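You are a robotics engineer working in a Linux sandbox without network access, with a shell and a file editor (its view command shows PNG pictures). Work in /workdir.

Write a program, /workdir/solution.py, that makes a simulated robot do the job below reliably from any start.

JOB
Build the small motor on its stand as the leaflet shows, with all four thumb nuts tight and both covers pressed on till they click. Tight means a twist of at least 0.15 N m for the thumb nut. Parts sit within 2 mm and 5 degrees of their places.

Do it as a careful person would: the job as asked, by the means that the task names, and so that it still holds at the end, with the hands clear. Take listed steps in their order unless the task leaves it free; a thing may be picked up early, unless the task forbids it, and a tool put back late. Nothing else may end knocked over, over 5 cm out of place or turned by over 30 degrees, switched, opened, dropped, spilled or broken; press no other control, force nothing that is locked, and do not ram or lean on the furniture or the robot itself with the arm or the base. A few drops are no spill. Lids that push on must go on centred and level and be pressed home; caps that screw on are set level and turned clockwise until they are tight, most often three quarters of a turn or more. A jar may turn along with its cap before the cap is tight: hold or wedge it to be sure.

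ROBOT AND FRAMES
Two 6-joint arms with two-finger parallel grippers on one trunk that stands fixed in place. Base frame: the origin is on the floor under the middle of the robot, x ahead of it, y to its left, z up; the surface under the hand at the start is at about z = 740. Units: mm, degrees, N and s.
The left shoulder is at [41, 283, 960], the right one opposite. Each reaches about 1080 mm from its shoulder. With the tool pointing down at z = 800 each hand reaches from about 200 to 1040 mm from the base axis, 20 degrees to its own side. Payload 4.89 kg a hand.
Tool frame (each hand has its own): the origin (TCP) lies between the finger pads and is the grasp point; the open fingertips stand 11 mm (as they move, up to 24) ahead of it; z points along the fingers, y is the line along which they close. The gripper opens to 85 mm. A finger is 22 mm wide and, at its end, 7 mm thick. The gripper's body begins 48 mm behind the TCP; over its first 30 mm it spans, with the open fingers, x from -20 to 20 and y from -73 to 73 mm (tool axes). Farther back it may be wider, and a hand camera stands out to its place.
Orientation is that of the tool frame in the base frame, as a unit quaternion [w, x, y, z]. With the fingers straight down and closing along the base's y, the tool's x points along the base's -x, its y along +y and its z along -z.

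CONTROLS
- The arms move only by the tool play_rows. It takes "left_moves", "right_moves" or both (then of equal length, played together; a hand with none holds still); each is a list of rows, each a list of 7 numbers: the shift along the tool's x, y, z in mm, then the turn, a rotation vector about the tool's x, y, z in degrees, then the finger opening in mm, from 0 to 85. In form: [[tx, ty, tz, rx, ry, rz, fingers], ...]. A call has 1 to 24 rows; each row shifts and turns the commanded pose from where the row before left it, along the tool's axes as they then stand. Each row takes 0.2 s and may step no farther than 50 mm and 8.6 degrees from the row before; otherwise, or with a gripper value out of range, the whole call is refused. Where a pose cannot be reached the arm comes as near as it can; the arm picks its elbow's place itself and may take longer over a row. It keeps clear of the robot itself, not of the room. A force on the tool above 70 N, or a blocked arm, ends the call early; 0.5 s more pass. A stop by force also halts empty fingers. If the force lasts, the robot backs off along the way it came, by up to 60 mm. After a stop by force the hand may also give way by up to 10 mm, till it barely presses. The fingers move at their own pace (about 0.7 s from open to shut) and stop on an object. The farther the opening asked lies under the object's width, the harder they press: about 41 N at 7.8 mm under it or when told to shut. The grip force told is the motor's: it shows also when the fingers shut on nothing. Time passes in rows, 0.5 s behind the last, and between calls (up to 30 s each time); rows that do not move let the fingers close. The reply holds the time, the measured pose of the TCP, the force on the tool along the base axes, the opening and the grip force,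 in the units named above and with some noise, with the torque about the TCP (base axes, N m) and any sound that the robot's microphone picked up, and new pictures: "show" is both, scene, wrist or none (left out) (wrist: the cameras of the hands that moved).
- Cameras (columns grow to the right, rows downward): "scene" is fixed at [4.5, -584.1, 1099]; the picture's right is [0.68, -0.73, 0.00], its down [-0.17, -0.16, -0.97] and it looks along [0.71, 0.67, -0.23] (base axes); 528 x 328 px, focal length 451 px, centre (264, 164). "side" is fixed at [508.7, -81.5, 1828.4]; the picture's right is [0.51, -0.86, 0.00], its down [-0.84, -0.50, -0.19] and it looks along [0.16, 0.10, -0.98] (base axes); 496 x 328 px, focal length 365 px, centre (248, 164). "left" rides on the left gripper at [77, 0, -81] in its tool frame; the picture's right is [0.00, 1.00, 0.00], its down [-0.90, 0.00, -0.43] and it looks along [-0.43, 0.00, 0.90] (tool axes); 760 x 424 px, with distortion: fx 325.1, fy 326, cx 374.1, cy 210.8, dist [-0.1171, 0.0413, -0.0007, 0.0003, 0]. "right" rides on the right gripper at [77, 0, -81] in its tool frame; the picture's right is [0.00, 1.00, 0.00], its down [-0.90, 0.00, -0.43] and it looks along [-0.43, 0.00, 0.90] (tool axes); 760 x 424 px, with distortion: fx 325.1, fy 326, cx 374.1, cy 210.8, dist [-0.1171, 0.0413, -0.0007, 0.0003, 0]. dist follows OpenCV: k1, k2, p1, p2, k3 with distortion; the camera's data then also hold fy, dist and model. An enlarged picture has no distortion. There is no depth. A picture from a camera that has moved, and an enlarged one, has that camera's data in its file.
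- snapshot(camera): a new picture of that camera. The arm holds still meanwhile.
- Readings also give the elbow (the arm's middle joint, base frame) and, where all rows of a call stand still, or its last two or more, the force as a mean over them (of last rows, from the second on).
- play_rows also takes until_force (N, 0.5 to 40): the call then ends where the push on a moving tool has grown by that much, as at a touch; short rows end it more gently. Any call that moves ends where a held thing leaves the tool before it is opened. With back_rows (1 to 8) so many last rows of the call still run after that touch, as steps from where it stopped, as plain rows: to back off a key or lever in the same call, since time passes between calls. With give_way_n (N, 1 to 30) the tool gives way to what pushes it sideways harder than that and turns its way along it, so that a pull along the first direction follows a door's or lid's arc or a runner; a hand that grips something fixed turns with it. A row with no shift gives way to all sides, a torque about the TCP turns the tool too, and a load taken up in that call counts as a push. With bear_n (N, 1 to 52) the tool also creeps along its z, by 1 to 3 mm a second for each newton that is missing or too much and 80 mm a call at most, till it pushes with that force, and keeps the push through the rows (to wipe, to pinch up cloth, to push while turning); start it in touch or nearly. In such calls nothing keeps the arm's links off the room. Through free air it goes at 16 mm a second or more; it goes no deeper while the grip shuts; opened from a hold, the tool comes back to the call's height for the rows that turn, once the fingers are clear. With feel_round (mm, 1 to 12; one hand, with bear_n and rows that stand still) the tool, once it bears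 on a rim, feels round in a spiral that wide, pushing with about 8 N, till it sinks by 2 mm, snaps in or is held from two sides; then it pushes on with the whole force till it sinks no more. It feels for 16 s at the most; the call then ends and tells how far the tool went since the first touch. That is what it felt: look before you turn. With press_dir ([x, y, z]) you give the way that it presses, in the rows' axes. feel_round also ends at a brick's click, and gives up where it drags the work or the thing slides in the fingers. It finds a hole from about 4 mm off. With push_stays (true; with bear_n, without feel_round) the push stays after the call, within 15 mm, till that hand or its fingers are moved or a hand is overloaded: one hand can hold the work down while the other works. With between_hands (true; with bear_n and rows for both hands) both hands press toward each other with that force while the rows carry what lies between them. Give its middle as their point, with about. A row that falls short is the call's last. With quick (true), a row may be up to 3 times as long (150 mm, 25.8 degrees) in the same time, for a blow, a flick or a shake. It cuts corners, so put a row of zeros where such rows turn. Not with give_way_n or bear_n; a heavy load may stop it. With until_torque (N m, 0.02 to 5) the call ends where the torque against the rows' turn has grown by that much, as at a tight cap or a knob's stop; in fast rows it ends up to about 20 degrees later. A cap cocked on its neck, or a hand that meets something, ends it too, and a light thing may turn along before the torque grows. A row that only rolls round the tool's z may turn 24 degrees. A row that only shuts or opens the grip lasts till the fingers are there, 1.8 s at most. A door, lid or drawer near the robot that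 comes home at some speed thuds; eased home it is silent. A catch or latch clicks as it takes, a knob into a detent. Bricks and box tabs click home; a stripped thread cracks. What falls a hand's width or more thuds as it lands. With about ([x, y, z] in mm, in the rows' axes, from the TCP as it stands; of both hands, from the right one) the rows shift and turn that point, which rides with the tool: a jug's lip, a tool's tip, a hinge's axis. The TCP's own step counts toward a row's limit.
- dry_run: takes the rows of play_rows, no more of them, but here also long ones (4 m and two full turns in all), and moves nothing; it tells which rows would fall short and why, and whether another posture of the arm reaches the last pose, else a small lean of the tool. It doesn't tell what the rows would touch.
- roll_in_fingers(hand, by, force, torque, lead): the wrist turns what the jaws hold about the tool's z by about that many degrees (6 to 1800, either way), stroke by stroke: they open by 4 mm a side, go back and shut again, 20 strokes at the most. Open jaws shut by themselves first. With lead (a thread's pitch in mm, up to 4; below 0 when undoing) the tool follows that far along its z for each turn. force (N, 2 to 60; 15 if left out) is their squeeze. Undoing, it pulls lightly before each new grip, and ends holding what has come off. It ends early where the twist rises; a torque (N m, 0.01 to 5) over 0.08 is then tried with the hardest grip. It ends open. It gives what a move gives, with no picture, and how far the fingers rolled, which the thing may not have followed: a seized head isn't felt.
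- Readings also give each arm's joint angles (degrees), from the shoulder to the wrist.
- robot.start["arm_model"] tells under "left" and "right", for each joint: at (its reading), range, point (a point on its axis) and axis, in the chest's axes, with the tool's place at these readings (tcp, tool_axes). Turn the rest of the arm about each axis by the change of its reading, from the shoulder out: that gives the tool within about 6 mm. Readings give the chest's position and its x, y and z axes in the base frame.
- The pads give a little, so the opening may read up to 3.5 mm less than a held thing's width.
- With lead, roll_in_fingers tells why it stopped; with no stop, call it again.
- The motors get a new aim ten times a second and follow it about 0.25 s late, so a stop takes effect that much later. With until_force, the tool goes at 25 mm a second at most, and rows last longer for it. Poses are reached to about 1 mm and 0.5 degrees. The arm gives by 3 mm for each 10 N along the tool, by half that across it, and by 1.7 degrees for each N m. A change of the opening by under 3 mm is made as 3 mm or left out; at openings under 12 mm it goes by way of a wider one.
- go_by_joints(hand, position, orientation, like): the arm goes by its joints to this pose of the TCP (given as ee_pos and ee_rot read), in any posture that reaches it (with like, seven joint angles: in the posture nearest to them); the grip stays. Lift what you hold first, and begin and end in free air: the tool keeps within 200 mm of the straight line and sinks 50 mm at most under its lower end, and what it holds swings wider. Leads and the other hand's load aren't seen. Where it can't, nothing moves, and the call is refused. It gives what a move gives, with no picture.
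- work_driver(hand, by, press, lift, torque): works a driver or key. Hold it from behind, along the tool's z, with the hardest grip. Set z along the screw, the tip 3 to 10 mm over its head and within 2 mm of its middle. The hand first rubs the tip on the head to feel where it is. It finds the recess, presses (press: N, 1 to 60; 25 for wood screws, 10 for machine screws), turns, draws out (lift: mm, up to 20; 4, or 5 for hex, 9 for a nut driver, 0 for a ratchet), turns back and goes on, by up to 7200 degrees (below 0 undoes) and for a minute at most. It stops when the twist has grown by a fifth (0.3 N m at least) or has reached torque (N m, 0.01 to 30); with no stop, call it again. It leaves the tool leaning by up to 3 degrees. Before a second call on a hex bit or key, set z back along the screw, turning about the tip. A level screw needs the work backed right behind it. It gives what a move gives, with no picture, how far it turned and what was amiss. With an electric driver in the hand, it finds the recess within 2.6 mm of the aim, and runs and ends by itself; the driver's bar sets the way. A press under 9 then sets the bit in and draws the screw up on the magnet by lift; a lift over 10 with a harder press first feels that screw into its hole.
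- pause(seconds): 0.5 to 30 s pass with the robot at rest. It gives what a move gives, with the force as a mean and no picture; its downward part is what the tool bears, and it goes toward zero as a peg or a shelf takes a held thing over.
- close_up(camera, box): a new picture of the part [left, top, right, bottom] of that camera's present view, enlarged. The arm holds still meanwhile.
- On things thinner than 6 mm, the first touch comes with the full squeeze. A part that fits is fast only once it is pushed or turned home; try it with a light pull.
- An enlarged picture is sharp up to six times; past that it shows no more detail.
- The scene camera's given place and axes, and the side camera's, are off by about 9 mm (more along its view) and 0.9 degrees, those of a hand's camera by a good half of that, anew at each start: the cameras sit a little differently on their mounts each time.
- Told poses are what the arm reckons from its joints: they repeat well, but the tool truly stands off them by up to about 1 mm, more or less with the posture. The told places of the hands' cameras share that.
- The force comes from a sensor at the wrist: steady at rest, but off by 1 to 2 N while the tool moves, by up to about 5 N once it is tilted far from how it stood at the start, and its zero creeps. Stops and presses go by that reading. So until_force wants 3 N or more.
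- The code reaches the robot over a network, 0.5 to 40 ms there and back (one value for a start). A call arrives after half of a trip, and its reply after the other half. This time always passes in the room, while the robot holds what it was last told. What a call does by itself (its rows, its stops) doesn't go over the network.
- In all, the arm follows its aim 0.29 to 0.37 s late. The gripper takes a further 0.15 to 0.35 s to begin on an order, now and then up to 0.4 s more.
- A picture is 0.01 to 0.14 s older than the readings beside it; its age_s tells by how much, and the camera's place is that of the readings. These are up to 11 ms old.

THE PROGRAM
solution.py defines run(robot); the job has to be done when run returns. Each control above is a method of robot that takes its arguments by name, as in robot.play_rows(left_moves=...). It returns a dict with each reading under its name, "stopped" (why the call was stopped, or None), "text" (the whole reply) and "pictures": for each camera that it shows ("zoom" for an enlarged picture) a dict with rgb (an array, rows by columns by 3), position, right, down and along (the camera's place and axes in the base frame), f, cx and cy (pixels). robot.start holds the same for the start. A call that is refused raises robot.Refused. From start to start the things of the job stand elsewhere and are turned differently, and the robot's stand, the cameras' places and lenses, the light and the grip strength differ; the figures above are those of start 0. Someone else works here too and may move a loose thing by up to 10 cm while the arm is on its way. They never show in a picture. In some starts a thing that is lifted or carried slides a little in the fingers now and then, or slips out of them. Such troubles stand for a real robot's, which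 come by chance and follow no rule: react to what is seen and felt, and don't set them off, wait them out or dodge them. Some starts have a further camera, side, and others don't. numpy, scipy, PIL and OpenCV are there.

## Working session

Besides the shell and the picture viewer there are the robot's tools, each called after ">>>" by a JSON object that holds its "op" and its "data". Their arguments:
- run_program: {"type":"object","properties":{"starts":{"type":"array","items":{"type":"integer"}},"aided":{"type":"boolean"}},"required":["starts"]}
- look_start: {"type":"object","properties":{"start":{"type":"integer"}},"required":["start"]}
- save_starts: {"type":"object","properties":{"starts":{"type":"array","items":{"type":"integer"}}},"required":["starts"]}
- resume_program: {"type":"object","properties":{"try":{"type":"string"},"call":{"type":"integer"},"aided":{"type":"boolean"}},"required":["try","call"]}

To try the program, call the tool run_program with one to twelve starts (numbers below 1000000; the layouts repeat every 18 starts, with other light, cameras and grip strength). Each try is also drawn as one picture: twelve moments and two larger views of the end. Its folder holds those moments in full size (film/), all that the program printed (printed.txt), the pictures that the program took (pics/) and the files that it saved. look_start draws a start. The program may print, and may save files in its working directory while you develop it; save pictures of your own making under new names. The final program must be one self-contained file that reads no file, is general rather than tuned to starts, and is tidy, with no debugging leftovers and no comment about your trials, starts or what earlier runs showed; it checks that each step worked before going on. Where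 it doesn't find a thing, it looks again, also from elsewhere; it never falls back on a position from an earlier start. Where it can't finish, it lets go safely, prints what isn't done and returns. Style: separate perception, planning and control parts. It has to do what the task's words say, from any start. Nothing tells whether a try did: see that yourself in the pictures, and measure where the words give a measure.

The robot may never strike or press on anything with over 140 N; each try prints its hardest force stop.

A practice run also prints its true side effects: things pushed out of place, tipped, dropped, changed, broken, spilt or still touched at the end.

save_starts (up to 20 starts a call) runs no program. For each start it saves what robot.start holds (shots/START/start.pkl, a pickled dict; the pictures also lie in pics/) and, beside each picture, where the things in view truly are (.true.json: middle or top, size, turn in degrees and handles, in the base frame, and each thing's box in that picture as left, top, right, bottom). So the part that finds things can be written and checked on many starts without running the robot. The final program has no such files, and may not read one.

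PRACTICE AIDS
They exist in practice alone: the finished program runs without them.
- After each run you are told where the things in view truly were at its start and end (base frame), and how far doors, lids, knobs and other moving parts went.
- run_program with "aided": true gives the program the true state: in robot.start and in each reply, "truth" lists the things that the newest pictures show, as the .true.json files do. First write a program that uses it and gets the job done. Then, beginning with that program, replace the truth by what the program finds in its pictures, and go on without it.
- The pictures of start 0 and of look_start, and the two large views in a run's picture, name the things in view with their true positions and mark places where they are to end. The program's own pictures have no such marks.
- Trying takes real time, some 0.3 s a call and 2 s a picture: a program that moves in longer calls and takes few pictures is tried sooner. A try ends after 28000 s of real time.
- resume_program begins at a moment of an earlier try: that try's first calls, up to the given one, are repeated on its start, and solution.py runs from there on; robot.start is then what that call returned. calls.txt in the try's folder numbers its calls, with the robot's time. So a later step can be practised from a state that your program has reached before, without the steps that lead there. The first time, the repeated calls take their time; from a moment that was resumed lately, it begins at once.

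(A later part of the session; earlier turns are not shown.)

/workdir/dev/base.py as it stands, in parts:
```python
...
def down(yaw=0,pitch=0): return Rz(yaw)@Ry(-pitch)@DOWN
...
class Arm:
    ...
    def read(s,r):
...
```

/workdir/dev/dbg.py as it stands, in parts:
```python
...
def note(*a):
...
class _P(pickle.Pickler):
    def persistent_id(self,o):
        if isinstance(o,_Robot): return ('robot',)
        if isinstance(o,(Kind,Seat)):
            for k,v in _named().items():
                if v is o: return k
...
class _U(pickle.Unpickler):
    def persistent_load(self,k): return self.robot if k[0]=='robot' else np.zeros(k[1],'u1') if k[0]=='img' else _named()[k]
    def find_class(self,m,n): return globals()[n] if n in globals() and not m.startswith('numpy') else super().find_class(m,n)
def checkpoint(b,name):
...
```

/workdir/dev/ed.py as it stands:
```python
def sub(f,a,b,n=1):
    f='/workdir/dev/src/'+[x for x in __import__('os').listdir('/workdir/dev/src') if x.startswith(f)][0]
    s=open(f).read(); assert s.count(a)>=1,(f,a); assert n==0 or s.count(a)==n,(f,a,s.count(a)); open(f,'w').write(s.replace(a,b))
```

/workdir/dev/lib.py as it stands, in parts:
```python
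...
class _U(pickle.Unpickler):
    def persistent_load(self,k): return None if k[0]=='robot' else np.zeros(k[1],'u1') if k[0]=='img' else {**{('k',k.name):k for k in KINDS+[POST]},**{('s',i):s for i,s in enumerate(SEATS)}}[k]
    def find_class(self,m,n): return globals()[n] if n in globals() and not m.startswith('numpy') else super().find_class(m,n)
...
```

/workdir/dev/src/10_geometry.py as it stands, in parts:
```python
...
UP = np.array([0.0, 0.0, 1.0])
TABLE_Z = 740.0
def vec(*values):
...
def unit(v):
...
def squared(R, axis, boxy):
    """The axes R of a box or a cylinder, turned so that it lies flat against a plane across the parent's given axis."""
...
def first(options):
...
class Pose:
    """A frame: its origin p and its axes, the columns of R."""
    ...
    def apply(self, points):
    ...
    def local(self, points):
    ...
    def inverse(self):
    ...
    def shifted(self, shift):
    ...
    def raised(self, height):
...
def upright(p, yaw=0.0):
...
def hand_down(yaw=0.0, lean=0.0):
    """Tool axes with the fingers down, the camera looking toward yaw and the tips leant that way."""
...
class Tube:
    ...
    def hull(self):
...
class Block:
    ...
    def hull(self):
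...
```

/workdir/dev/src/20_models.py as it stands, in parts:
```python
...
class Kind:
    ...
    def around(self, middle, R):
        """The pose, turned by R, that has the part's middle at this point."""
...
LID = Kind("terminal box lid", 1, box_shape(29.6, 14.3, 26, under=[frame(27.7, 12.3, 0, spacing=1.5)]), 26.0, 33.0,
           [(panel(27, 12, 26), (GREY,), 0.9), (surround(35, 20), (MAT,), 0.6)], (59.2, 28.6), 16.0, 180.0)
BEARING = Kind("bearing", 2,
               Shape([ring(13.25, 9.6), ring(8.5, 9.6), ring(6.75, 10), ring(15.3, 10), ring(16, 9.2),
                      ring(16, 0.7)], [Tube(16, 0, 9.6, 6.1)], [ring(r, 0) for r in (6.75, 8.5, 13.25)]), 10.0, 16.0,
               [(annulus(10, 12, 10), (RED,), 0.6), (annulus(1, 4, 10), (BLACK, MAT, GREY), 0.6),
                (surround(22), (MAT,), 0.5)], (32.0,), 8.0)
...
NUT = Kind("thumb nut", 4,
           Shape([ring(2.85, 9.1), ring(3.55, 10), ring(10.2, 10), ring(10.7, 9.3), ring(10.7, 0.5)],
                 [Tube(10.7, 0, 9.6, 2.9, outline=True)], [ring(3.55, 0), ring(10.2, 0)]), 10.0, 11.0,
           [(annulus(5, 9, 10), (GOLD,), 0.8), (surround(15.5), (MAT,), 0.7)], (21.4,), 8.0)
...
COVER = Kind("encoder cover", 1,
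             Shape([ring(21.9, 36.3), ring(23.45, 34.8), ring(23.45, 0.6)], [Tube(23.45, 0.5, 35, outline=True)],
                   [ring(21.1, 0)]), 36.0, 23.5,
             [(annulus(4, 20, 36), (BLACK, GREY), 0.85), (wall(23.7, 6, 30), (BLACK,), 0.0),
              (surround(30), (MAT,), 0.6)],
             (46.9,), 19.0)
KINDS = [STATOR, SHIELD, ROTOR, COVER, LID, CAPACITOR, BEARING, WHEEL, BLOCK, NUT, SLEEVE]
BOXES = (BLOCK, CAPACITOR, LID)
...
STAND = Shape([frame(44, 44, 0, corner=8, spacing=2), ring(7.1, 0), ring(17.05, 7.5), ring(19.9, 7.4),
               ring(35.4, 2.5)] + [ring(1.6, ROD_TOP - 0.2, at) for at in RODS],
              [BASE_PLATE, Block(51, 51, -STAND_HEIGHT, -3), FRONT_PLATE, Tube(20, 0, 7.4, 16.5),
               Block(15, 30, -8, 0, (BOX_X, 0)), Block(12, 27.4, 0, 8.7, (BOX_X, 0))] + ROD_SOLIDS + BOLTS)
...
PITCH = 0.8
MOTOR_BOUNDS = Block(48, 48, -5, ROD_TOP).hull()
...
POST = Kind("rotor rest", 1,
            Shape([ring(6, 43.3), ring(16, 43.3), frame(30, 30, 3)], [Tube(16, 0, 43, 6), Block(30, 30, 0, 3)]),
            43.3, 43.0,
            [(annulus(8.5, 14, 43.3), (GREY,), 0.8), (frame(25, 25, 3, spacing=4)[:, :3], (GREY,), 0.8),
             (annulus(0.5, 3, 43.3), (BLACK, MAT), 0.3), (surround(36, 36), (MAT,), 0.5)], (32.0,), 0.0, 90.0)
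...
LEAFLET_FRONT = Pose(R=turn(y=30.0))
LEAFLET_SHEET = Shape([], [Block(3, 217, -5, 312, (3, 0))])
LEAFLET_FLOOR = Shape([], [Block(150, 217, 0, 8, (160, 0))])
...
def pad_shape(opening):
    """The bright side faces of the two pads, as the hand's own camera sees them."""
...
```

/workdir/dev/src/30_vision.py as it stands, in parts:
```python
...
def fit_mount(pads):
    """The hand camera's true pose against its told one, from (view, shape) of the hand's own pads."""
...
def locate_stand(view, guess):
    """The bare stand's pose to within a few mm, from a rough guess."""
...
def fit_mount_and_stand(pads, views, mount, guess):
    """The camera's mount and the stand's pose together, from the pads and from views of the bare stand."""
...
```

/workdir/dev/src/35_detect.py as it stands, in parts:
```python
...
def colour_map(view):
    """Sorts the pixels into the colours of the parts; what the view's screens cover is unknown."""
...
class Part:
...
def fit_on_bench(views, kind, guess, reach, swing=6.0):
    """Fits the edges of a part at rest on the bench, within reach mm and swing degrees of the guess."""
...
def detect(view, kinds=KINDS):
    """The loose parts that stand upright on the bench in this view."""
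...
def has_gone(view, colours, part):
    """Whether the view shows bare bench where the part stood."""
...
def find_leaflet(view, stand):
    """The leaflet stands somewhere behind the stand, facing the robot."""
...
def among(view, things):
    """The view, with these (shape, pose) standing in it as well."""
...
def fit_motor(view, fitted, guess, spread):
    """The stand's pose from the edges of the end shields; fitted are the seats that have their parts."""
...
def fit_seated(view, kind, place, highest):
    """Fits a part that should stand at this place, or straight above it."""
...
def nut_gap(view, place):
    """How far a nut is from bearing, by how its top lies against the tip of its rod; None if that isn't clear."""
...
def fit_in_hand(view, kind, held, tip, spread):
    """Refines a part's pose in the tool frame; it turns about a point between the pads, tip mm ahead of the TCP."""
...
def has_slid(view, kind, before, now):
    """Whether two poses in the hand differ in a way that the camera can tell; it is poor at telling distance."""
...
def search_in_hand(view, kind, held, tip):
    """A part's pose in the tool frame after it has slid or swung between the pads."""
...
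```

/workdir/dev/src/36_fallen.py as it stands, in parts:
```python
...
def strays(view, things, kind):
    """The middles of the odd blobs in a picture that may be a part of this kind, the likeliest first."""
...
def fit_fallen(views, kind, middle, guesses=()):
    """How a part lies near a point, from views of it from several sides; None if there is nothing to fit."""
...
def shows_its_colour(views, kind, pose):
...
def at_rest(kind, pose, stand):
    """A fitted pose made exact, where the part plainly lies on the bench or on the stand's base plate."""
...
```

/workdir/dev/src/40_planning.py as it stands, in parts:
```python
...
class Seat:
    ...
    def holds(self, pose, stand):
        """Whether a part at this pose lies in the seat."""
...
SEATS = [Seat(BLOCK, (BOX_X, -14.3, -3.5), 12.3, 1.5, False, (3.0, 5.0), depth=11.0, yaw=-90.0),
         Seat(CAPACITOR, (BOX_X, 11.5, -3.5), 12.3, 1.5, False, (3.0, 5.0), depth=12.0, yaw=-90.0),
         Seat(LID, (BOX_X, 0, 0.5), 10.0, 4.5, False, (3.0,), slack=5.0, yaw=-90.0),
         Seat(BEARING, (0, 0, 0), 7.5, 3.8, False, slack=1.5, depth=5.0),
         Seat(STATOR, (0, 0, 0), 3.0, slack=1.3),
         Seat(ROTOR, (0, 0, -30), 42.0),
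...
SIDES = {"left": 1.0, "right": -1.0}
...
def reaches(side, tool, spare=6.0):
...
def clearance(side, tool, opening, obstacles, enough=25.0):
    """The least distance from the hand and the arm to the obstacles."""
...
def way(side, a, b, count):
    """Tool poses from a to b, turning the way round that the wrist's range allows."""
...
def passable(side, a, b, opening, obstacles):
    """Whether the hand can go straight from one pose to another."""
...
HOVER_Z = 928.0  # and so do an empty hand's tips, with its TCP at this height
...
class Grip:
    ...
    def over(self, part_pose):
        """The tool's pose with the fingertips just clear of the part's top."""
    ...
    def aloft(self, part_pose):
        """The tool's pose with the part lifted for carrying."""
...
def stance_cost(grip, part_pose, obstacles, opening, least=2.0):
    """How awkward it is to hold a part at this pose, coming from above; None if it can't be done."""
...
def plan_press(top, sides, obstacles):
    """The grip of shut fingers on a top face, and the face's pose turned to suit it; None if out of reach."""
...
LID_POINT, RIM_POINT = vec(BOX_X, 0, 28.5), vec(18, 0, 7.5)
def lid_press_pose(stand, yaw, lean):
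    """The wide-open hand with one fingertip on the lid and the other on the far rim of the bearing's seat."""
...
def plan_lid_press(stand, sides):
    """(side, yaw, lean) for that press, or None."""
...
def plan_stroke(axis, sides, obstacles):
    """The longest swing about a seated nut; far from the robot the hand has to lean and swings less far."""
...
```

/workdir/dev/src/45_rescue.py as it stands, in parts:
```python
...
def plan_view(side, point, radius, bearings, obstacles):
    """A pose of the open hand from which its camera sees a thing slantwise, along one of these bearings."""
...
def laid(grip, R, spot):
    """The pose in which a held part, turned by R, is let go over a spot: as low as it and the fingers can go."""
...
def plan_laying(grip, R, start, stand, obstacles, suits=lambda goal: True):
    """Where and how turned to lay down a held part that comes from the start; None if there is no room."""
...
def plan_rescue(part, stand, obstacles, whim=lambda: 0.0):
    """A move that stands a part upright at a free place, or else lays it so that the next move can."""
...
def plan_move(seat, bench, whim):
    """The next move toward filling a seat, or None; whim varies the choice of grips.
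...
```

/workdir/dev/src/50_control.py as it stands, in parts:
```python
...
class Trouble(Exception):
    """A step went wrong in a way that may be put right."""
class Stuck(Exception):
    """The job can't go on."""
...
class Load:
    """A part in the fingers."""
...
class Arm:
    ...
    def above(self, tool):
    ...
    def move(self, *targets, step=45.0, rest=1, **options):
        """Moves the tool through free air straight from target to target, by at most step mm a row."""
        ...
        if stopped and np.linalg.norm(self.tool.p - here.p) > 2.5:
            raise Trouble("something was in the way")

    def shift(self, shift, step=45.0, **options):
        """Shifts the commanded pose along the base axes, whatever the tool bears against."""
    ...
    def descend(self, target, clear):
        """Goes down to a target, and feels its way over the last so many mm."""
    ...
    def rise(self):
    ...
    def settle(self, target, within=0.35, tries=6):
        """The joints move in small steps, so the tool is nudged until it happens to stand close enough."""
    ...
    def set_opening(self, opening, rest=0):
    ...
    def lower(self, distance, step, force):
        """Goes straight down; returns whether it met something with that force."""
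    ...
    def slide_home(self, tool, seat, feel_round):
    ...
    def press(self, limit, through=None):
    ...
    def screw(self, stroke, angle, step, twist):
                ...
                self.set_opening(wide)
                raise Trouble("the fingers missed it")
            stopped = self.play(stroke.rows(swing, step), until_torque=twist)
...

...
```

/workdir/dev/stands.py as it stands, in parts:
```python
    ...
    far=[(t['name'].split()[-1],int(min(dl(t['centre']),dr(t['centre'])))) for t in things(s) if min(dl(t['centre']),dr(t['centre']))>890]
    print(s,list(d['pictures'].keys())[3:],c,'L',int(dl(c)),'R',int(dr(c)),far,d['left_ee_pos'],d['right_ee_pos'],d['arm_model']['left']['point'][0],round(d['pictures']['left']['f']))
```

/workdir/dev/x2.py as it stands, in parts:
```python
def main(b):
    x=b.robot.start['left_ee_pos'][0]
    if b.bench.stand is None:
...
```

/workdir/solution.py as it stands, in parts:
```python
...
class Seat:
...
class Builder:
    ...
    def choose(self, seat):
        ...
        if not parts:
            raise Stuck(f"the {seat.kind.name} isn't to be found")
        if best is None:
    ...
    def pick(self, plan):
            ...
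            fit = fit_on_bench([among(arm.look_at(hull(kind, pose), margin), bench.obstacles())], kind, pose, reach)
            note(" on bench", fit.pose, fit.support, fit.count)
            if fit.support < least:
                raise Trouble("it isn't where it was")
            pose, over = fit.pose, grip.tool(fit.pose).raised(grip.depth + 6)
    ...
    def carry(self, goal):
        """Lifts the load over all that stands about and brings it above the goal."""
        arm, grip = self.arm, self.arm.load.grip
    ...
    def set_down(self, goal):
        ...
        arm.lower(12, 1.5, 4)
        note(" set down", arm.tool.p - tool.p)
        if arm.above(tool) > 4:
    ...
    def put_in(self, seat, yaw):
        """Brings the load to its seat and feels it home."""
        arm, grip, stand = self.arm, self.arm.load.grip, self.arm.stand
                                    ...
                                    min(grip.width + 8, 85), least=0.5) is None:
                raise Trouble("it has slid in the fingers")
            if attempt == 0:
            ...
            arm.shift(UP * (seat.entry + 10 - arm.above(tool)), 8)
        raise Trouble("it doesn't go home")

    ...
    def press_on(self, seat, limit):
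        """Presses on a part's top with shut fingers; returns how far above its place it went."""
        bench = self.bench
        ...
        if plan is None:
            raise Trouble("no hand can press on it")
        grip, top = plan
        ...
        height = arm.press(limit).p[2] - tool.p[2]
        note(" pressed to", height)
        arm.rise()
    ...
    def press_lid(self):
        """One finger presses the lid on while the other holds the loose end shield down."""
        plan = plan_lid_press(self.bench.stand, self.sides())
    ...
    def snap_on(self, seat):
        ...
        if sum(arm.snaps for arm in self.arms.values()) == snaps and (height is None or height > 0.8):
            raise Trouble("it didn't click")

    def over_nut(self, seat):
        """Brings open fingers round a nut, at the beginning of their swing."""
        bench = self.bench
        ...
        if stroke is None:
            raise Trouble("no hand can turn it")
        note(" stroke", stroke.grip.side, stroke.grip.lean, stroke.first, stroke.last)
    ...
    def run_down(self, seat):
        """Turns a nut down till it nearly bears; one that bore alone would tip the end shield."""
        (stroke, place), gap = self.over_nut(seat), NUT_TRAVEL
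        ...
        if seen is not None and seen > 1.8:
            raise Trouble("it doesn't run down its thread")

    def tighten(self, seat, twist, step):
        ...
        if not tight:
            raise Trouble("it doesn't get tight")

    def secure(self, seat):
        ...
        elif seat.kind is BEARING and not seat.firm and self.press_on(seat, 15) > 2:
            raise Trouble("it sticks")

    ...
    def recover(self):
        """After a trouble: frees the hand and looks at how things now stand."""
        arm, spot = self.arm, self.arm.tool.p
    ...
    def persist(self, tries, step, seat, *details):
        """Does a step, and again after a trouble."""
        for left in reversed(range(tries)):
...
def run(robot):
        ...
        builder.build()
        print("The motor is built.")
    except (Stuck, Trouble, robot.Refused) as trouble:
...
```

```bash
cd /workdir/dev; cat > src/60_job.py <<'E'


# =================================================================================================
# The job: what is known of the bench
# =================================================================================================

class Bench:
    def __init__(self):
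        self.stand = self.leaflet = self.post = None
        self.loose = []
        self.fitted = []  # the seats that have their parts
        self.letdowns = []  # the points that were looked at or reached for in vain

    def motor(self, stand, without=None):
        return [(STAND, stand)] + [(seat.kind.shape, seat.pose(stand)) for seat in self.fitted if seat is not without]

    def fixtures(self, without=None):
        things = self.motor(self.stand, without) if self.stand else []
        if self.leaflet:
            things += [(LEAFLET_SHEET, self.leaflet @ LEAFLET_FRONT), (LEAFLET_FLOOR, self.leaflet)]
        return things + ([(POST.shape, self.post)] if self.post else [])

    def obstacles(self, without=None):
        return self.fixtures(without) + [(part.kind.shape, part.pose) for part in self.loose if part is not without]

    def wanted(self, kind):
        return kind.count - sum(seat.kind is kind for seat in self.fitted)

    def likeliest(self, kind):
        """The loose parts of a kind, no more of them than there can be."""
        return sorted((part for part in self.loose if part.kind is kind), key=lambda p: -p.score)[:self.wanted(kind)]

    def missing(self):
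        return [kind for kind in KINDS if len(self.likeliest(kind)) < self.wanted(kind)]

    def next_seat(self):
        return first(seat for seat in SEATS if seat not in self.fitted)

    def letdowns_near(self, point, radius):
        return sum(np.linalg.norm((other - point)[:2]) < radius for other in self.letdowns)

    def forget(self, view):
        """Forgets the parts that a wide picture shows to have gone."""
        view = among(view, self.fixtures())
        colours = colour_map(view)
        self.loose = [part for part in self.loose if not has_gone(view, colours, part)]

    def survey(self, view):
        """Takes in a wide picture of the bench as it is at first, with all parts upright."""
        self.forget(view)
        for seen in detect(among(view, self.fixtures()), KINDS + [POST] * (self.post is None)):
            known = [p for p in self.loose if np.linalg.norm((p.pose.p - seen.pose.p)[:2]) < 6 + p.kind.radius / 2]
            if seen.kind is POST:
                self.post = seen.pose
            elif all(seen.score > part.score for part in known):
                self.loose = [part for part in self.loose if part not in known] + [seen]

    def clues(self, view):
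        """(kind, middle) for each place in a wide picture where a missing part may be."""
        self.forget(view)
        things = self.fixtures() + [(kind.shape, part.pose) for kind in KINDS for part in self.likeliest(kind)]
        standing = [(part.kind, part.middle) for part in detect(among(view, things), self.missing())]
        return standing + [(kind, middle) for kind in self.missing() for middle in strays(view, things, kind)[:3]]

    def add(self, part):
        """Takes in a part that has been seen closely; it may lie in the seat that is to be filled next."""
        seat = self.next_seat()
        if seat.kind is part.kind and seat.holds(part.pose, self.stand):
            self.fitted.append(seat)
        else:
            self.loose.append(part)


# =================================================================================================
# The job: getting about and looking
# =================================================================================================

LOOKOUTS = [(-30, 140, 35), (-30, -140, -35), (-30, -420, 35), (-30, 420, -35), (-220, -150, 0), (-220, 150, 0),
            (130, -280, -35), (130, 280, 35), (-220, -440, -35), (-220, 440, 35), (130, -520, 0), (130, 520, 0),
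            (-20, 200, -80), (-20, -200, 80), (-100, 0, 0), (-60, -700, -20), (-60, 700, 20)]  # x, y from the stand; yaw
AXES = np.vstack([np.eye(3), -np.eye(3)])


class Scout:
    """Takes the empty hands about, and keeps what is known of the bench up to date with their cameras."""

    def __init__(self, robot):
        self.arms = {side: Arm(robot, side) for side in SIDES}
        self.arm = self.arms["left"]  # the one at work
        self.bench = Bench()

    def go(self, arm, target):
        """Rises and goes to a pose at a safe height, by the front of the bench if the straight way isn't clear."""
        arm.rise()
        if passable(arm.side, arm.tool, target, 85.0, self.bench.fixtures()):
            arm.move(target)
        else:
            arm.move(Pose((640, (arm.tool.p[1] + target.p[1]) / 2, 1000), hand_down()), target)

    def park(self, arm):
        home = Pose((560, 640 * SIDES[arm.side], 1000), hand_down())
        if np.linalg.norm(arm.tool.p - home.p) > 30:
            self.go(arm, home)

    def travel(self, side, target, opening=85.0):
        """Sets a hand to work at a pose at a safe height, with the other one out of the way."""
        for other in self.arms.values():
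            if other.side != side:
                self.park(other)
        self.arm = self.arms[side]
        self.arm.rise()
        self.arm.opening = opening
        self.go(self.arm, target)
        return self.arm

    def hover(self, side, tool, opening):
        return self.travel(side, tool.raised(max(HOVER_Z - tool.p[2], 15)), opening)

    def look_from(self, side, spot, height, yaw=0.0):
        """Brings a hand as near to this place as it may go."""
        place, shoulder = vec(*spot[:2], height), vec(60, 420 * SIDES[side], height)
        for back, lean in itertools.product(range(0, 600, 20), (0.0, 8.0)):
            tool = Pose(place + back * unit(shoulder - place), hand_down(yaw, lean))
            if reaches(side, tool, 10) and clearance(side, tool, 85, self.bench.fixtures()) > 20:
                return self.travel(side, tool)
        raise Trouble("there is no place to look from")

    def sides(self, spot=None):
        """The handier hand first: the one on a spot's side of the bench, else the one at work."""
        aside = 0 if spot is None else spot[1] - self.bench.stand.p[1]
        handier = self.arm.side if abs(aside) < 160 else "left" if aside > 0 else "right"
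        return sorted(SIDES, key=lambda side: side != handier)

    def look_round(self, spot, yaw=0.0):
        return self.look_from(self.sides(spot)[0], spot, 1030, yaw).overview()

    def lookouts(self):
        return [(self.bench.stand.p + (x, y, 0), yaw) for x, y, yaw in LOOKOUTS]

    # ---- getting to know the bench

    def find_stand(self):
        found = [find_stand(arm.view(arm.lens)) for arm in self.arms.values()]
        for spot in [(720, 100), (800, -50), (800, 250), (600, 100)]:
            if max(score for score, _ in found) < 0.85:
                found.append(find_stand(self.travel("left", Pose((*spot, 1060), hand_down(0, 8))).snapshot()))
        score, stand = max(found, key=lambda f: f[0])
        note("stand", score, stand)
        if score < 0.7:
            raise Stuck("the stand isn't to be seen")
        return stand

    def calibrate(self, arm):
        """Finds how the camera truly sits on the hand, from its own pads and the stand; and so the stand."""
        pads, views, guess = [], [], self.bench.stand
        for opening in (85.0, 12.0):
            if abs(arm.width - opening) > 1:
                arm.set_opening(opening, rest=2)
            view = arm.close_up((190, 205, 570, 417))
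            view.screens = []
            pads.append((view, pad_shape(arm.width)))
        arm.mount = fit_mount(pads)
        for yaw in (30 * SIDES[arm.side], -30 * SIDES[arm.side]):
            self.look_from(arm.side, guess.p + (10, 0, 0), 950, yaw)
            if not views:
                guess = locate_stand(arm.look_at(guess.apply(MOTOR_BOUNDS), 40), guess)
            views.append(arm.look_at(guess.apply(MOTOR_BOUNDS), 8))
        arm.mount, arm.stand, support = fit_mount_and_stand(pads, views, arm.mount, guess)
        note("joint", arm.side, arm.mount, support, arm.stand)
        return support

    def get_ready(self):
        """Finds the stand, the cameras' true places, the leaflet and the loose parts."""
        bench, views = self.bench, []
        bench.stand = self.find_stand()
        for side, dy in (("right", -270), ("left", 290)):
            own = [self.look_from(side, bench.stand.p + (dx, dy, 0), 1060).overview() for dx in (-130, 70)]
            if not any(self.calibrate(self.arm) > 0.6 for _ in range(3)):
                raise Stuck("the stand isn't seen clearly")
            for view in own:
                view.pose = view.told @ self.arm.mount
            bench.stand, views = self.arm.stand.raised(TABLE_Z - self.arm.level), views + own
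        views.append(self.look_from("left", bench.stand.p + (70, 0, 0), 1060).overview())
        bench.leaflet = find_leaflet(self.arm.snapshot(), bench.stand)[1]
        note("leaflet", bench.stand.local(bench.leaflet.p), bench.leaflet.yaw)
        views.append(self.look_from("left", bench.stand.p + (-130, 0, 0), 1060).overview())
        for view in reversed(views):
            bench.survey(view)
        for spot, yaw in self.lookouts()[:8]:
            if bench.missing():
                bench.survey(self.look_round(spot, yaw))
        note("post", bench.post, "parts", [(p.kind, p.pose.p[:2].round(), p.score) for p in bench.loose])
        if bench.missing():
            self.seek(bench.stand.p)

    # ---- finding a part again

    def inspect(self, kind, point, least=0.45):
        """Looks at a point from several sides; returns whether a part of this kind was found to lie there."""
        bench, seat = self.bench, self.bench.next_seat()
        others = [part for part in bench.loose if np.linalg.norm(part.middle - point) > 10]
        things = bench.fixtures() + [(part.kind.shape, part.pose) for part in others]
        posts = {side: [plan_view(side, point, 8 + kind.bulk / 2, bearings, things) for bearings in BEARINGS]
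                 for side in self.sides(point)}
        side = min(posts, key=lambda s: posts[s].count(None))
        box = point + 0.9 * kind.bulk * AXES
        views = [self.travel(side, tool).look_at(box, 10) for tool in filter(None, posts[side])]
        if len(views) < 2:
            views.append(self.look_from(side, point, point[2] + 200).look_at(box, 10))
        seated = seat.pose(self.arm.stand).raised(seat.rest / 2)
        guesses = [seated] * bool(seat.kind is kind and np.linalg.norm(seated.apply(kind.middle) - point) < 25)
        fit = fit_fallen([among(view, things) for view in views], kind, point, guesses)
        note(" inspected", kind, point, len(views), "views", fit and (fit.pose, fit.pose.tilt, fit.support, fit.count, shows_its_colour(views, kind, fit.pose)))
        if fit is None or fit.support < least or not shows_its_colour(views, kind, fit.pose):
            bench.letdowns.append(point)
            return False
        bench.loose = others
        bench.add(Part(kind, at_rest(kind, fit.pose.shifted(bench.stand.p - self.arm.stand.p), bench.stand), 1.0))
        note("  ->", "seated" if seat in bench.fitted else (bench.loose[-1].pose, bench.loose[-1].pose.tilt, bench.loose[-1].stands))
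        return True

    def seek(self, spot, patience=2, least=0.45):
        """Looks round a spot, and then from one place after another till every part is accounted for."""
        bench, seat = self.bench, self.bench.next_seat()
        lookouts = sorted(self.lookouts(), key=lambda lookout: np.linalg.norm((lookout[0] - spot)[:2]))
        for number, (place, yaw) in enumerate([(spot, 0.0)] + lookouts):
            clues = bench.clues(self.look_round(place, yaw))
            note("looked", place[:2], "missing", bench.missing(), "clues", [(k, p.round()) for k, p in clues])
            if number == 4 and seat:
                clues.append((seat.kind, seat.middle(bench.stand)))
            for kind, point in clues:
                if kind in bench.missing() and bench.letdowns_near(point, 15) < patience:
                    self.inspect(kind, point, least)
            if not bench.missing():
                return

    # ---- close looks

    def see_motor(self, otherwise):
        """The stand's frame as the front end shield now lies in it, seen from where the hand is."""
        arm = self.arm
        view = arm.look_at(arm.stand.apply(MOTOR_BOUNDS), 8)
        if arm.load:
            view = among(view, [(arm.load.kind.shape, view.tool @ arm.load.grip.held)])
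        fit = fit_motor(view, self.bench.fitted, arm.stand, (1, 1, 0.5, 0, 0, 0.3))
        note(" motor", fit.values, fit.support, fit.count)
        return fit.pose if fit.count > 100 and fit.support > 0.5 else otherwise

    def see_load(self, thorough=False):
        """Finds the held part's pose in the fingers anew; returns whether it has slid or swung there."""
        arm, load = self.arm, self.arm.load
        view = arm.look_at(hull(load.kind, arm.tool @ load.gripped), 10)
        spread = (0.5, 0.3, 0.3, 0.3, 0.3, 1.0 * bool(load.kind.period))
        fit = fit_in_hand(view, load.kind, load.gripped, load.grip.pivot, spread)
        note(" load", fit.values, fit.support, fit.count)
        load.grip.held = fit.pose
        if thorough or fit.support < 0.8 * load.support or np.linalg.norm(fit.values[:3]) > 0.8:
            wide = search_in_hand(view, load.kind, load.gripped, load.grip.pivot)
            note(" load, wide", load.gripped.inverse() @ wide.pose, wide.support, wide.count, has_slid(view, load.kind, load.gripped, wide.pose))
            if wide.support > fit.support + 0.08 and has_slid(view, load.kind, load.gripped, wide.pose):
                load.grip.held, load.gripped, load.support = wide.pose, wide.pose, wide.support
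                return True
        return False

    def see_seated(self, seat):
        """How far above its place a part stands on the motor; None if it isn't seen there."""
        stand = self.see_motor(self.arm.stand)
        place = seat.pose(stand)
        view = among(self.arm.look_at(hull(seat.kind, place), 12), self.bench.motor(stand, without=seat))
        fit = fit_seated(view, seat.kind, place, seat.entry)
        note(" seated", fit.pose.p - place.p, fit.values[5], fit.support, fit.count)
        return fit.pose.p[2] - place.p[2] if fit.support > 0.48 else None

    def verify(self, seat):
        """Looks whether a part lies in its seat; if it is found to lie otherwise, it counts as loose again."""
        bench, height = self.bench, self.see_seated(seat)
        if height is None or not seat.allows(height):
            note("DOUBT", seat.kind)
            bench.fitted.remove(seat)
            if not self.inspect(seat.kind, seat.middle(bench.stand)):
                self.seek(seat.middle(bench.stand))
            if seat not in bench.fitted and seat.kind in bench.missing():
                bench.fitted.append(seat)
E
cat > src/70_build.py <<'E'


# =================================================================================================
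# The job: building the motor
# =================================================================================================

NUDGES = [(0, 0), (0, 0), (0.8, 0), (-0.8, 0), (0, 0.8), (0, -0.8)]  # aims tried in turn for a part that catches
NUT_SEATS = [seat for seat in SEATS if seat.kind is NUT]
NUT_TRAVEL = 4.75  # from the start of its thread to where a nut bears
ROUNDS = [(0.12, 12.5), (0.25, 5.0)]  # the nuts are tightened crosswise: N m, and degrees a row
MOST_MOVES = 24  # of parts, to fill one seat


class Builder(Scout):
    def __init__(self, robot):
        super().__init__(robot)
        self.mishaps = (Trouble, robot.Refused, ValueError)
        self.chance = np.random.default_rng(0)
        self.moves = 0  # made for the seat at hand
        self.to_do = []  # (what it is, how often it is tried, the step, its details)
        for seat in SEATS:
            self.to_do.append((f"fit the {seat.kind.name}", 12, self.fill, (seat,)))
            if seat is NUT_SEATS[-1]:
                self.to_do += [("tighten the thumb nuts", 3, self.tighten, (nut, twist, step))
                               for twist, step in ROUNDS for nut in NUT_SEATS]

    # ---- taking a part and putting it down

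    def close_in(self, plan):
        """Brings the open fingers down round a part, looking at it on the way; returns its pose."""
        grip, kind = plan.grip, plan.part.kind
        arm = self.hover(grip.side, grip.over(plan.source), grip.opening)
        pose = plan.source.raised(arm.level - TABLE_Z)
        for margin, reach, least in ((30, 5.0, 0.4), (12, 2.0, 0.3)):
            if arm.faces(pose.apply(kind.middle)):
                view = among(arm.look_at(hull(kind, pose), margin), self.bench.obstacles(plan.part))
                fit = fit_on_bench([view], kind, pose, reach)
                note(" on bench", fit.pose, fit.support, fit.count)
                if fit.support < (least if plan.part.stands else 0.7 * least):
                    raise Trouble("it isn't where it was")
                pose = fit.pose
            if arm.above(grip.over(pose)) > 3:
                arm.descend(grip.over(pose), max(75 - kind.height, 20))
        if grip.opening - grip.width < 8:
            arm.settle(grip.over(pose))
        arm.move(grip.tool(pose), step=5, rest=0, until_force=6)
        return pose

    def pick(self, plan):
        grip, kind, bench = plan.grip, plan.part.kind, self.bench
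        note("plan", kind, "FITS" if plan.fits else "LAYS", grip.side, "lean", grip.lean, "width", grip.width, "depth", grip.depth, "tilt", plan.source.tilt, plan.goal.tilt, grip.tool(plan.source), grip.tool(plan.goal), plan.cost)
        try:
            pose, arm = self.close_in(plan), self.arm
            arm.set_opening(0)
            note(" shut", arm.width, arm.force, arm.tool.p - grip.tool(pose).p)
            if abs(arm.width - grip.width) > 3.5:
                arm.set_opening(grip.opening)
                raise Trouble("the fingers missed it")
        except Trouble:
            bench.letdowns.append(plan.part.middle)
            raise
        finally:
            bench.loose.remove(plan.part)
        held = arm.tool.inverse() @ pose
        held = kind.around(held.apply(kind.middle) * (1, 0, 1), squared(held.R, 1, kind in BOXES))
        spread = (1, 0.3, 0.4, 0, 0, 1.5 * bool(kind.period)) if plan.part.stands else (1.2, 0.3, 1.2, 0, 1, 0)
        fit = fit_in_hand(arm.look_at(hull(kind, arm.tool @ held), 10), kind, held, grip.pivot, spread)
        note(" gripped", fit.values, fit.support, fit.count)
        grip.held = fit.pose
        arm.load = Load(kind, grip, pose, fit.pose, fit.support)

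    def carry(self, goal):
        """Lifts the load over all that stands about and brings it above the goal."""
        arm, grip = self.arm, self.arm.load.grip
        arm.move(grip.aloft(arm.tool @ grip.held), grip.aloft(goal), step=30)
        return self.see_load()

    def let_go(self):
        self.arm.set_opening(self.arm.width + 8)
        self.arm.rise()

    def set_down(self, goal):
        """Lays the load on the bench; if it has been turned over on the way, looks how it lies now."""
        arm, load, bench = self.arm, self.arm.load, self.bench
        self.carry(goal)
        goal = laid(load.grip, goal.R, vec(*goal.apply(load.kind.middle)[:2], arm.level))
        tool, middle = load.grip.tool(goal), goal.apply(load.kind.middle)
        try:
            arm.descend(tool.raised(6), 70)
            arm.lower(12, 1.5, 4)
            note(" set down", arm.tool.p - tool.p, arm.force)
            if arm.above(tool) > 4:
                raise Trouble("something was in the way")
        except Trouble:
            bench.letdowns.append(middle)
            raise
        self.let_go()
        if max(goal.tilt, load.source.tilt) < 1:
            bench.loose.append(Part(load.kind, upright((*goal.p[:2], TABLE_Z), goal.yaw), 1.0))
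        elif not self.inspect(load.kind, middle):
            self.seek(middle)

    def put_away(self):
        """Frees the hand: lays the load down at a free place, or else where it came from."""
        load, bench = self.arm.load, self.bench
        goal = plan_laying(load.grip, load.source.R, self.arm.tool @ load.grip.held, bench.stand, bench.obstacles(),
                           lambda pose: not bench.letdowns_near(pose.p, 50))
        self.set_down(goal or load.source)

    # ---- bringing a part to its seat

    def put_in(self, seat, yaw):
        """Brings the load to its seat and feels it home."""
        arm, grip, stand = self.arm, self.arm.load.grip, self.arm.stand
        slid = self.carry(seat.pose(stand, yaw))
        for attempt, nudge in enumerate(NUDGES):
            if slid and stance_cost(grip, seat.pose(self.bench.stand, yaw).raised(seat.rest), self.bench.obstacles(),
                                    min(grip.width + 8, 85), least=0.5) is None:
                raise Trouble("it has slid in the fingers")
            if attempt == 0:
                stand = self.see_motor(stand)
            arm.descend(grip.tool(seat.pose(stand, yaw)).raised(seat.entry + 10), 25)
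            slid = self.see_load(thorough=attempt > 0)
            stand = self.see_motor(stand)
            tool = grip.tool(seat.pose(stand, yaw)).shifted((*nudge, 0))
            checkpoint(self, "over " + seat.kind.name)
            arm.move(tool.raised(seat.entry + 2.5), step=6, rest=0, until_force=6)
            arm.settle(tool.raised(seat.entry + 2.5))
            note(" above", arm.tool.p - tool.p, arm.force)
            if arm.slide_home(tool, seat, feel_round=seat.firm and attempt > 0):
                return
            arm.shift(UP * (seat.entry + 10 - arm.above(tool)), 8)
        raise Trouble("it doesn't go home")

    def move_part(self, seat):
        """Moves one part: into the seat, or to the bench where that has to be done first."""
        bench = self.bench
        plan = plan_move(seat, bench, lambda: self.chance.random() * 2 * np.clip(self.moves - 4, 0, 6))
        if plan is None:
            part = bench.likeliest(seat.kind)[0]
            bench.loose.remove(part)
            bench.letdowns.append(part.middle)
            self.seek(part.middle)
            return
        self.pick(plan)
        if plan.fits:
            self.put_in(seat, plan.goal.yaw - seat.pose(bench.stand).yaw)
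            bench.fitted.append(seat)
            self.let_go()
            checkpoint(self, "let go " + seat.kind.name)
            self.verify(seat)
        else:
            self.set_down(plan.goal)

    def place(self, seat):
        bench = self.bench
        while seat not in bench.fitted:
            self.moves += 1
            checkpoint(self, "move " + seat.kind.name)
            if self.moves > MOST_MOVES:
                raise Stuck(f"the {seat.kind.name} can't be brought to its place")
            if bench.likeliest(seat.kind):
                self.move_part(seat)
            else:
                self.seek(self.arm.tool.p, patience=5, least=0.35)
                if seat not in bench.fitted and not bench.likeliest(seat.kind):
                    raise Stuck(f"the {seat.kind.name} isn't to be found")

    # ---- pressing and screwing

    def press_on(self, seat, limit):
        """Presses on a part's top with shut fingers; returns how far above its place it went."""
        bench = self.bench
        plan = plan_press(seat.pose(bench.stand).raised(seat.kind.height), self.sides(), bench.obstacles(seat))
        if plan is None:
            raise Trouble("no hand can press on it")
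        grip, top = plan
        arm = self.hover(grip.side, grip.tool(top).raised(8), 0.0)
        tool = grip.tool(top.shifted(self.see_motor(arm.stand).p - bench.stand.p))
        arm.descend(tool.raised(seat.rest + 6), 15)
        height = arm.press(limit).p[2] - tool.p[2]
        note(" pressed to", height)
        arm.rise()
        return height

    def press_lid(self):
        """One finger presses the lid on while the other holds the loose end shield down."""
        plan = plan_lid_press(self.bench.stand, self.sides())
        if plan is None:
            raise Trouble("no hand can press on it")
        side, yaw, lean = plan
        stand = self.arms[side].stand
        tool = lid_press_pose(stand, yaw, lean)
        arm = self.hover(side, tool, 85.0)
        arm.descend(tool.raised(10), 15)
        arm.press(66, stand.apply(0.66 * LID_POINT + 0.34 * RIM_POINT))
        arm.rise()
        note(" shield", fit_motor(arm.look_at(stand.apply(MOTOR_BOUNDS), 8), self.bench.fitted, stand, (3, 1, 2, 1, 4, 1)))

    def snap_on(self, seat):
        snaps = sum(arm.snaps for arm in self.arms.values())
        if seat.kind is LID:
            self.press_lid()
        else:
            self.press_on(seat, 55)
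        height = self.see_seated(seat)
        if sum(arm.snaps for arm in self.arms.values()) == snaps and (height is None or height > 0.8):
            raise Trouble("it didn't click")

    def over_nut(self, seat):
        """Brings open fingers round a nut, at the beginning of their swing."""
        bench = self.bench
        stroke = plan_stroke(seat.pose(bench.stand).p, self.sides(), bench.obstacles(seat))
        if stroke is None:
            raise Trouble("no hand can turn it")
        note(" stroke", stroke.grip.side, stroke.grip.lean, stroke.first, stroke.last)
        grip, stand = stroke.grip, self.arms[stroke.grip.side].stand
        arm = self.hover(grip.side, grip.tool(upright(seat.pose(stand).p, stroke.first)).raised(12), grip.width + 9)
        place = seat.pose(self.see_motor(stand))
        tool = grip.tool(upright(place.p, stroke.first))
        arm.descend(tool, 14)
        arm.settle(tool, 0.3, 8)
        return stroke, place

    def run_down(self, seat):
        """Turns a nut down till it nearly bears; one that bore alone would tip the end shield."""
        (stroke, place), gap = self.over_nut(seat), NUT_TRAVEL
        for _ in range(3):
            bears = self.arm.screw(stroke, 360 * (gap - 0.5) / PITCH, 24.0, 0.12)
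            seen = nut_gap(self.arm.look_at(hull(NUT, place.raised(1)), 8), place)
            if bears or seen is None or seen < 1.0:
                break
            gap = min(seen, NUT_TRAVEL)
        self.arm.rise()
        if seen is not None and seen > 1.8:
            raise Trouble("it doesn't run down its thread")

    def tighten(self, seat, twist, step):
        stroke, place = self.over_nut(seat)
        tight = self.arm.screw(stroke, 1000.0, step, twist)
        note(" gap", nut_gap(self.arm.look_at(hull(NUT, place), 8), place))
        self.arm.rise()
        if not tight:
            raise Trouble("it doesn't get tight")

    # ---- the whole job

    def fill(self, seat):
        """Brings a part to its seat and does what it needs there."""
        if seat in self.bench.fitted:
            self.look_from(self.arm.side, seat.middle(self.bench.stand), 980)
            self.verify(seat)
        self.place(seat)
        if seat.kind in (LID, COVER):
            self.snap_on(seat)
        elif seat.kind is NUT:
            self.run_down(seat)
        elif seat.kind is BEARING and not seat.firm and self.press_on(seat, 15) > 2:
            raise Trouble("it sticks")

    def recover(self):
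        """After a trouble: frees the hand and looks at how things now stand."""
        spot = self.arm.tool.p
        if self.arm.load:
            self.put_away()
        elif self.arm.opening < self.arm.width:
            self.let_go()
        self.seek(spot)

    def persist(self, tries, step, *details):
        """Does a step, and again after a trouble."""
        self.moves, self.bench.letdowns = 0, []
        for attempt in range(tries):
            try:
                if attempt:
                    self.recover()
                return step(*details)
            except self.mishaps as mishap:
                note("TROUBLE", details[0].kind, mishap, "at", self.arm.tool.p, "" if isinstance(mishap, Trouble) else traceback.format_exc())
                checkpoint(self, "trouble")
                trouble = mishap
        raise Stuck(trouble)

    def build(self):
        self.get_ready()
        checkpoint(self, "ready")
        while self.to_do:
            _, tries, step, details = self.to_do[0]
            self.persist(tries, step, *details)
            checkpoint(self, "done " + self.to_do[0][0])
            self.to_do.pop(0)

    def withdraw(self):
        """Lays down what the hand may hold and takes both hands out of the way."""
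        for _ in range(3):
            with contextlib.suppress(*self.mishaps):
                if self.arm.load:
                    self.put_away()
                for arm in self.arms.values():
                    self.park(arm)
                return


def run(robot):
    builder = Builder(robot)
    try:
        builder.build()
        print("The motor is built.")
    except (Stuck, *builder.mishaps) as trouble:
        print(f"Stopped: {trouble}. Not done: {', '.join(dict.fromkeys(step[0] for step in builder.to_do))}.")
    builder.withdraw()
E
git mv 2>/dev/null; mv src/60_job.py src/60_scout.py
python - <<'E'
from ed import sub
sub('40','''    def allows(self''','''    def middle(self, stand):
        """Where the middle of a part that lies in the seat is to be expected."""
        return self.pose(stand).apply(self.kind.middle + UP * self.rest / 2)

    def allows(self''')
E
grep -n "first\b" src/*.py | head -40
```

```text
src/10_geometry.py:59:def first(options):
src/36_fallen.py:33:    """The middles of the odd blobs in a picture that may be a part of this kind, the likeliest first."""
src/40_planning.py:11:    entry: float  # how far above its place the part first meets the motor
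src/40_planning.py:250:    """Places on the bench with room for a part of this radius and for the fingers round it, the handiest first."""
src/40_planning.py:267:        first = plan_carry(part, upright(spot), ANY_YAW[1::2], obstacles)
src/40_planning.py:268:        second = first and plan_fitting(Part(part.kind, first.goal), seat, stand, obstacles, LEANS[:4])
src/40_planning.py:270:            first.cost += second.cost
src/40_planning.py:272:                return min(best, first, key=lambda plan: plan.cost)
src/40_planning.py:273:            best = first
src/40_planning.py:312:    first: float
src/40_planning.py:321:        longest = min(self.first - self.last - 4, 23.5 * self.pace(step))
src/40_planning.py:340:            if stroke.first - stroke.last - 3 * lean > best_merit:
src/40_planning.py:341:                best, best_merit = stroke, stroke.first - stroke.last - 3 * lean
src/45_rescue.py:53:    """The grips on a part with the hand leant so far that keep the pads off the ground, the deepest first."""
src/45_rescue.py:130:    Fallen parts are stood up first. A part that is hard to reach is brought nearer, and room is made round one
src/45_rescue.py:134:        return first(plan_rescue(part, bench.stand, bench.obstacles(part), whim) for part in parts)
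src/45_rescue.py:141:        return first(relay for relay in relays if relay and relay.cost < limit) or best
src/50_control.py:66:        for first in range(0, len(rows), 24):
src/50_control.py:67:            moves = [[float(v) for v in (*row, self.opening)[:7]] for row in rows[first:first + 24]]
src/60_scout.py:37:        return first(seat for seat in SEATS if seat not in self.fitted)
src/60_scout.py:49:        """Takes in a wide picture of the bench as it is at first, with all parts upright."""
src/60_scout.py:129:        """The handier hand first: the one on a spot's side of the bench, else the one at work."""
src/70_build.py:136:        """Moves one part: into the seat, or to the bench where that has to be done first."""
src/70_build.py:216:        note(" stroke", stroke.grip.side, stroke.grip.lean, stroke.first, stroke.last)
src/70_build.py:218:        arm = self.hover(grip.side, grip.tool(upright(seat.pose(stand).p, stroke.first)).raised(12), grip.width + 9)
src/70_build.py:220:        tool = grip.tool(upright(place.p, stroke.first))
```

```bash
cd /workdir/dev; sed -i 's/^def first(options)/def first_of(options)/; s/return first(/return first_of(/' src/*.py; grep -n "first_of" src/*.py; python - <<'E'
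s=open('dbg.py').read()
s=s.replace("        if isinstance(o,_Robot): return ('robot',)\n","        if isinstance(o,_Robot): return ('robot',)\n        if isinstance(o,type) and o.__name__=='Refused': return ('refused',)\n")
s=s.replace("return self.robot if k[0]=='robot' else","return self.robot if k[0]=='robot' else self.robot.Refused if k[0]=='refused' else")
open('dbg.py','w').write(s)
s=open('lib.py').read()
s=s.replace("return None if k[0]=='robot' else","return None if k[0] in('robot','refused') else")
open('lib.py','w').write(s)
import pickle,glob
d={}
for f in glob.glob('/workdir/shots/*/start.pkl'):
    r=pickle.load(open(f,'rb')); d[int(f.split('/')[-2])]=tuple(round(v) for v in list(r['left_ee_pos'])+list(r['right_ee_pos']))
print(len(d),len(set(d.values()))); print(sorted(d.items())[:40])
open('which.py','w').write('_STARTS=%r\ndef which(b):\n    r=b.arm.robot.start; p=vec(*r["left_ee_pos"],*r["right_ee_pos"]); return min(_STARTS,key=lambda s:np.abs(p-_STARTS[s]).sum())\n'%d)
E
cat > x8.py <<'E'
def tumble(b,kind,rng):
    bench=b.bench; plans=[]
    for part in bench.likeliest(kind):
        for leans in ((36.,),(22.,),(8.,0.)):
            for spot in free_spots(kind.radius+20,vec(bench.stand.p[0]-90,part.pose.p[1],TABLE_Z),bench.stand,bench.obstacles(part),4):
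                if not any(plans): plans.append(plan_carry(part,upright(spot),ANY_YAW[1::2],bench.obstacles(part),leans=leans))
    plan=first_of(plans)
    if not plan: return False
    b.pick(plan); arm=b.arm; grip=plan.grip; at=plan.goal.p
    for k in range(30):
        t=Pose((*at[:2],rng.uniform(775,860) if kind not in (ROTOR,) else 860),hand_down(rng.uniform(-160,160),-55+k))
        if reaches(arm.side,t) and reaches(arm.side,t.raised(940-t.p[2])) and clearance(arm.side,t,85,bench.obstacles())>10: break
    else: t=grip.aloft(plan.goal)
    arm.move(grip.aloft(arm.tool@grip.held),t.raised(max(grip.aloft(plan.goal).p[2],940)-t.p[2]),step=30)
    arm.move(t)
    arm.set_opening(85,rest=3)
    return True
def right(b):
    n=0
    while any(not p.stands for p in b.bench.loose):
        b.moves+=1; n+=1
        checkpoint(b,'rescue')
        if b.moves>6: raise Stuck('too many')
        plan=first_of(plan_rescue(p,b.bench.stand,b.bench.obstacles(p),lambda:b.chance.random()*2*max(b.moves-3,0)) for p in b.bench.loose if not p.stands)
        if not plan: raise Stuck('no plan')
        b.pick(plan); b.set_down(plan.goal)
ORDER=[SLEEVE,COVER,LID,ROTOR,NUT,BLOCK,WHEEL,CAPACITOR,SLEEVE,BEARING,LID,COVER]
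def main(b):
    s=which(b)
    if b.bench.stand is None: b.get_ready(); checkpoint(b,'ready')
    rng=np.random.default_rng(s); out=[]
    for kind in (ORDER[s%12],ORDER[(s+5)%12]):
        for k in range(2):
            try:
                if not tumble(b,kind,rng): break
            except Trouble as e: note('TROUBLE in tumble',e)
            b.bench.letdowns=[]
            b.recover()
            lie=[round(p.pose.tilt) for p in b.bench.loose if not p.stands]
            note('TUMBLED',kind,lie,'missing',b.bench.missing())
            if lie or b.bench.missing(): break
        try:
            b.persist(4,lambda seat:right(b),Seat(kind,(0,0,0),0)); out.append((kind.name,lie,b.moves,[k.name for k in b.bench.missing()]))
        except Stuck as e: out.append((kind.name,lie,str(e))); break
        note('RESULT',out[-1])
    print(out); b.withdraw()
E
cd ..; python dev/build.py which x8 && python -m pyflakes solution.py 2>/dev/null | head; cd dev; export OMP_NUM_THREADS=1 OPENBLAS_NUM_THREADS=1; cat > t_plan2.py <<'E'
from t_plan import *
for s in map(int,sys.argv[1:]):
    b=layout(s); o=[]; t0=time.process_time()
    for seat in SEATS:
        n=seat.kind.name.split()[-1][:4]
        for k in range(5):
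            if not b.likeliest(seat.kind): o.append(n+'?'); break
            q=plan_move(seat,b,lambda:0)
            if q is None: o.append(n+':NONE'); b.loose.remove(b.likeliest(seat.kind)[0]); break
            b.loose.remove(q.part)
            if q.grip.lean or q.cost>25 or not q.fits: o.append(f"{q.part.kind.name.split()[-1][:4]}:{q.grip.side[0]}{int(q.grip.lean)}/{int(q.cost)}{'' if q.fits else '>'}")
            if q.fits: break
            b.loose.append(Part(q.part.kind,q.goal,1))
        b.fitted.append(seat)
    print(s,ST[s],' '.join(o),'t',round(time.process_time()-t0),flush=True)
E
(python t_plan2.py 0 1 2 3 4 5 6 7 8 > /tmp/a & python t_plan2.py 9 10 11 12 13 14 15 16 17 > /tmp/b; wait; cat /tmp/a /tmp/b)
```

```text
src/10_geometry.py:59:def first_of(options):
src/45_rescue.py:134:        return first_of(plan_rescue(part, bench.stand, bench.obstacles(part), whim) for part in parts)
src/45_rescue.py:141:        return first_of(relay for relay in relays if relay and relay.cost < limit) or best
src/60_scout.py:37:        return first_of(seat for seat in SEATS if seat not in self.fitted)
18 18
[(0, (515, 222, 1080, 553, -286, 1108)), (1, (645, 206, 1057, 520, -209, 1124)), (2, (631, 323, 1056, 561, -286, 1026)), (3, (634, 275, 1062, 611, -316, 1051)), (4, (529, 184, 1041, 508, -236, 1116)), (5, (533, 174, 1066, 546, -270, 1032)), (6, (606, 260, 1102, 643, -199, 1083)), (7, (499, 257, 1064, 610, -201, 1069)), (8, (524, 200, 1112, 523, -199, 1085)), (9, (591, 244, 1112, 587, -148, 1032)), (10, (539, 153, 1108, 702, -364, 1019)), (11, (537, 161, 1029, 669, -304, 1044)), (12, (642, 400, 1079, 617, -186, 1015)), (13, (670, 328, 1028, 569, -171, 1078)), (14, (485, 376, 1018, 558, -54, 1076)), (15, (542, 143, 1118, 672, -367, 1079)), (16, (529, 185, 1093, 556, -281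, 1078)), (17, (637, 315, 1104, 538, -157, 1052))]
0 (750, 100) bear:l4/20 slee:l4/19 t 27
1 (750, 100) bear:l4/20 slee:r4/18 t 24
2 (750, 150) bear:l4/20 slee:r4/19 slee:r14/24 t 24
3 (750, 50) lid:l14/22 bear:l4/20 t 27
4 (850, 0) bear:l8/24 stat:l4/10 roto:l8/9 bear:l30/40> shie:r4/12 slee:l4/20 slee:r4/20 nut:l4/11 nut:r4/11 cove:r4/9 t 19
5 (800, 100) capa:l8/36> bear:l4/20 shie:r4/12 slee:r22/29 slee:l36/50> slee? nut:r4/10 whee:l4/14 t 26
6 (850, 200) bear:l4/20 roto:l22/16 shie:r36/34> slee:l4/19 slee:l14/25 nut:l4/10 cove:l22/19 t 19
7 (750, 150) bear:l4/20 slee:r14/24 t 22
8 (850, 100) bear:l4/22 roto:l22/16 bear:l36/41> shie:r14/17 slee:l4/21 slee:r22/28 nut:r4/10 nut:r14/17 nut:r36/33> whee:r14/19 cove:r14/16 t 24
9 (800, 100) capa:l0/26> bear:l4/22 shie:r8/14 slee:l22/29 nut:r8/12 nut:r22/19 t 28
10 (700, 50) bear:l4/20 t 26
11 (750, 50) bear:l4/20 slee? whee:l36/52> t 24
12 (850, 200) bear:l4/22 stat:l22/33 bear:l14/15 slee:l4/21 slee:l8/35 nut:l4/11 nut:l22/24 whee:l14/19 t 20
13 (750, 100) bear:l4/20 nut:l14/16 t 23
14 (750, 150) bear:l4/20 shie:r4/12 slee:l8/23 t 24
15 (850, 0) bear:l4/22 stat:l4/10 roto:l8/10 bear:l22/24 shie:r4/11 slee:l4/20 slee:r4/20 slee:r4/19 nut:r14/15 nut:r4/11 nut:r22/18 cove:r4/9 t 18
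16 (850, 50) bear:l4/20 roto:l4/7 bear:l22/21 shie:r8/13 slee:r22/28 slee:r30/41> slee:l44/66> slee:l8/21 slee? nut:l4/11 nut:l8/13 nut:r8/12 whee:r8/16 cove:r22/18 t 23
17 (850, 200) bear:l4/20 roto:l22/16 shie:l4/11 slee:l4/19 slee:l14/28 nut:l14/15 nut:l22/19 cove:r0/12> t 17
```

```bash
cd /workdir
python dev/build.py which x8
```

```text
(no output)
```

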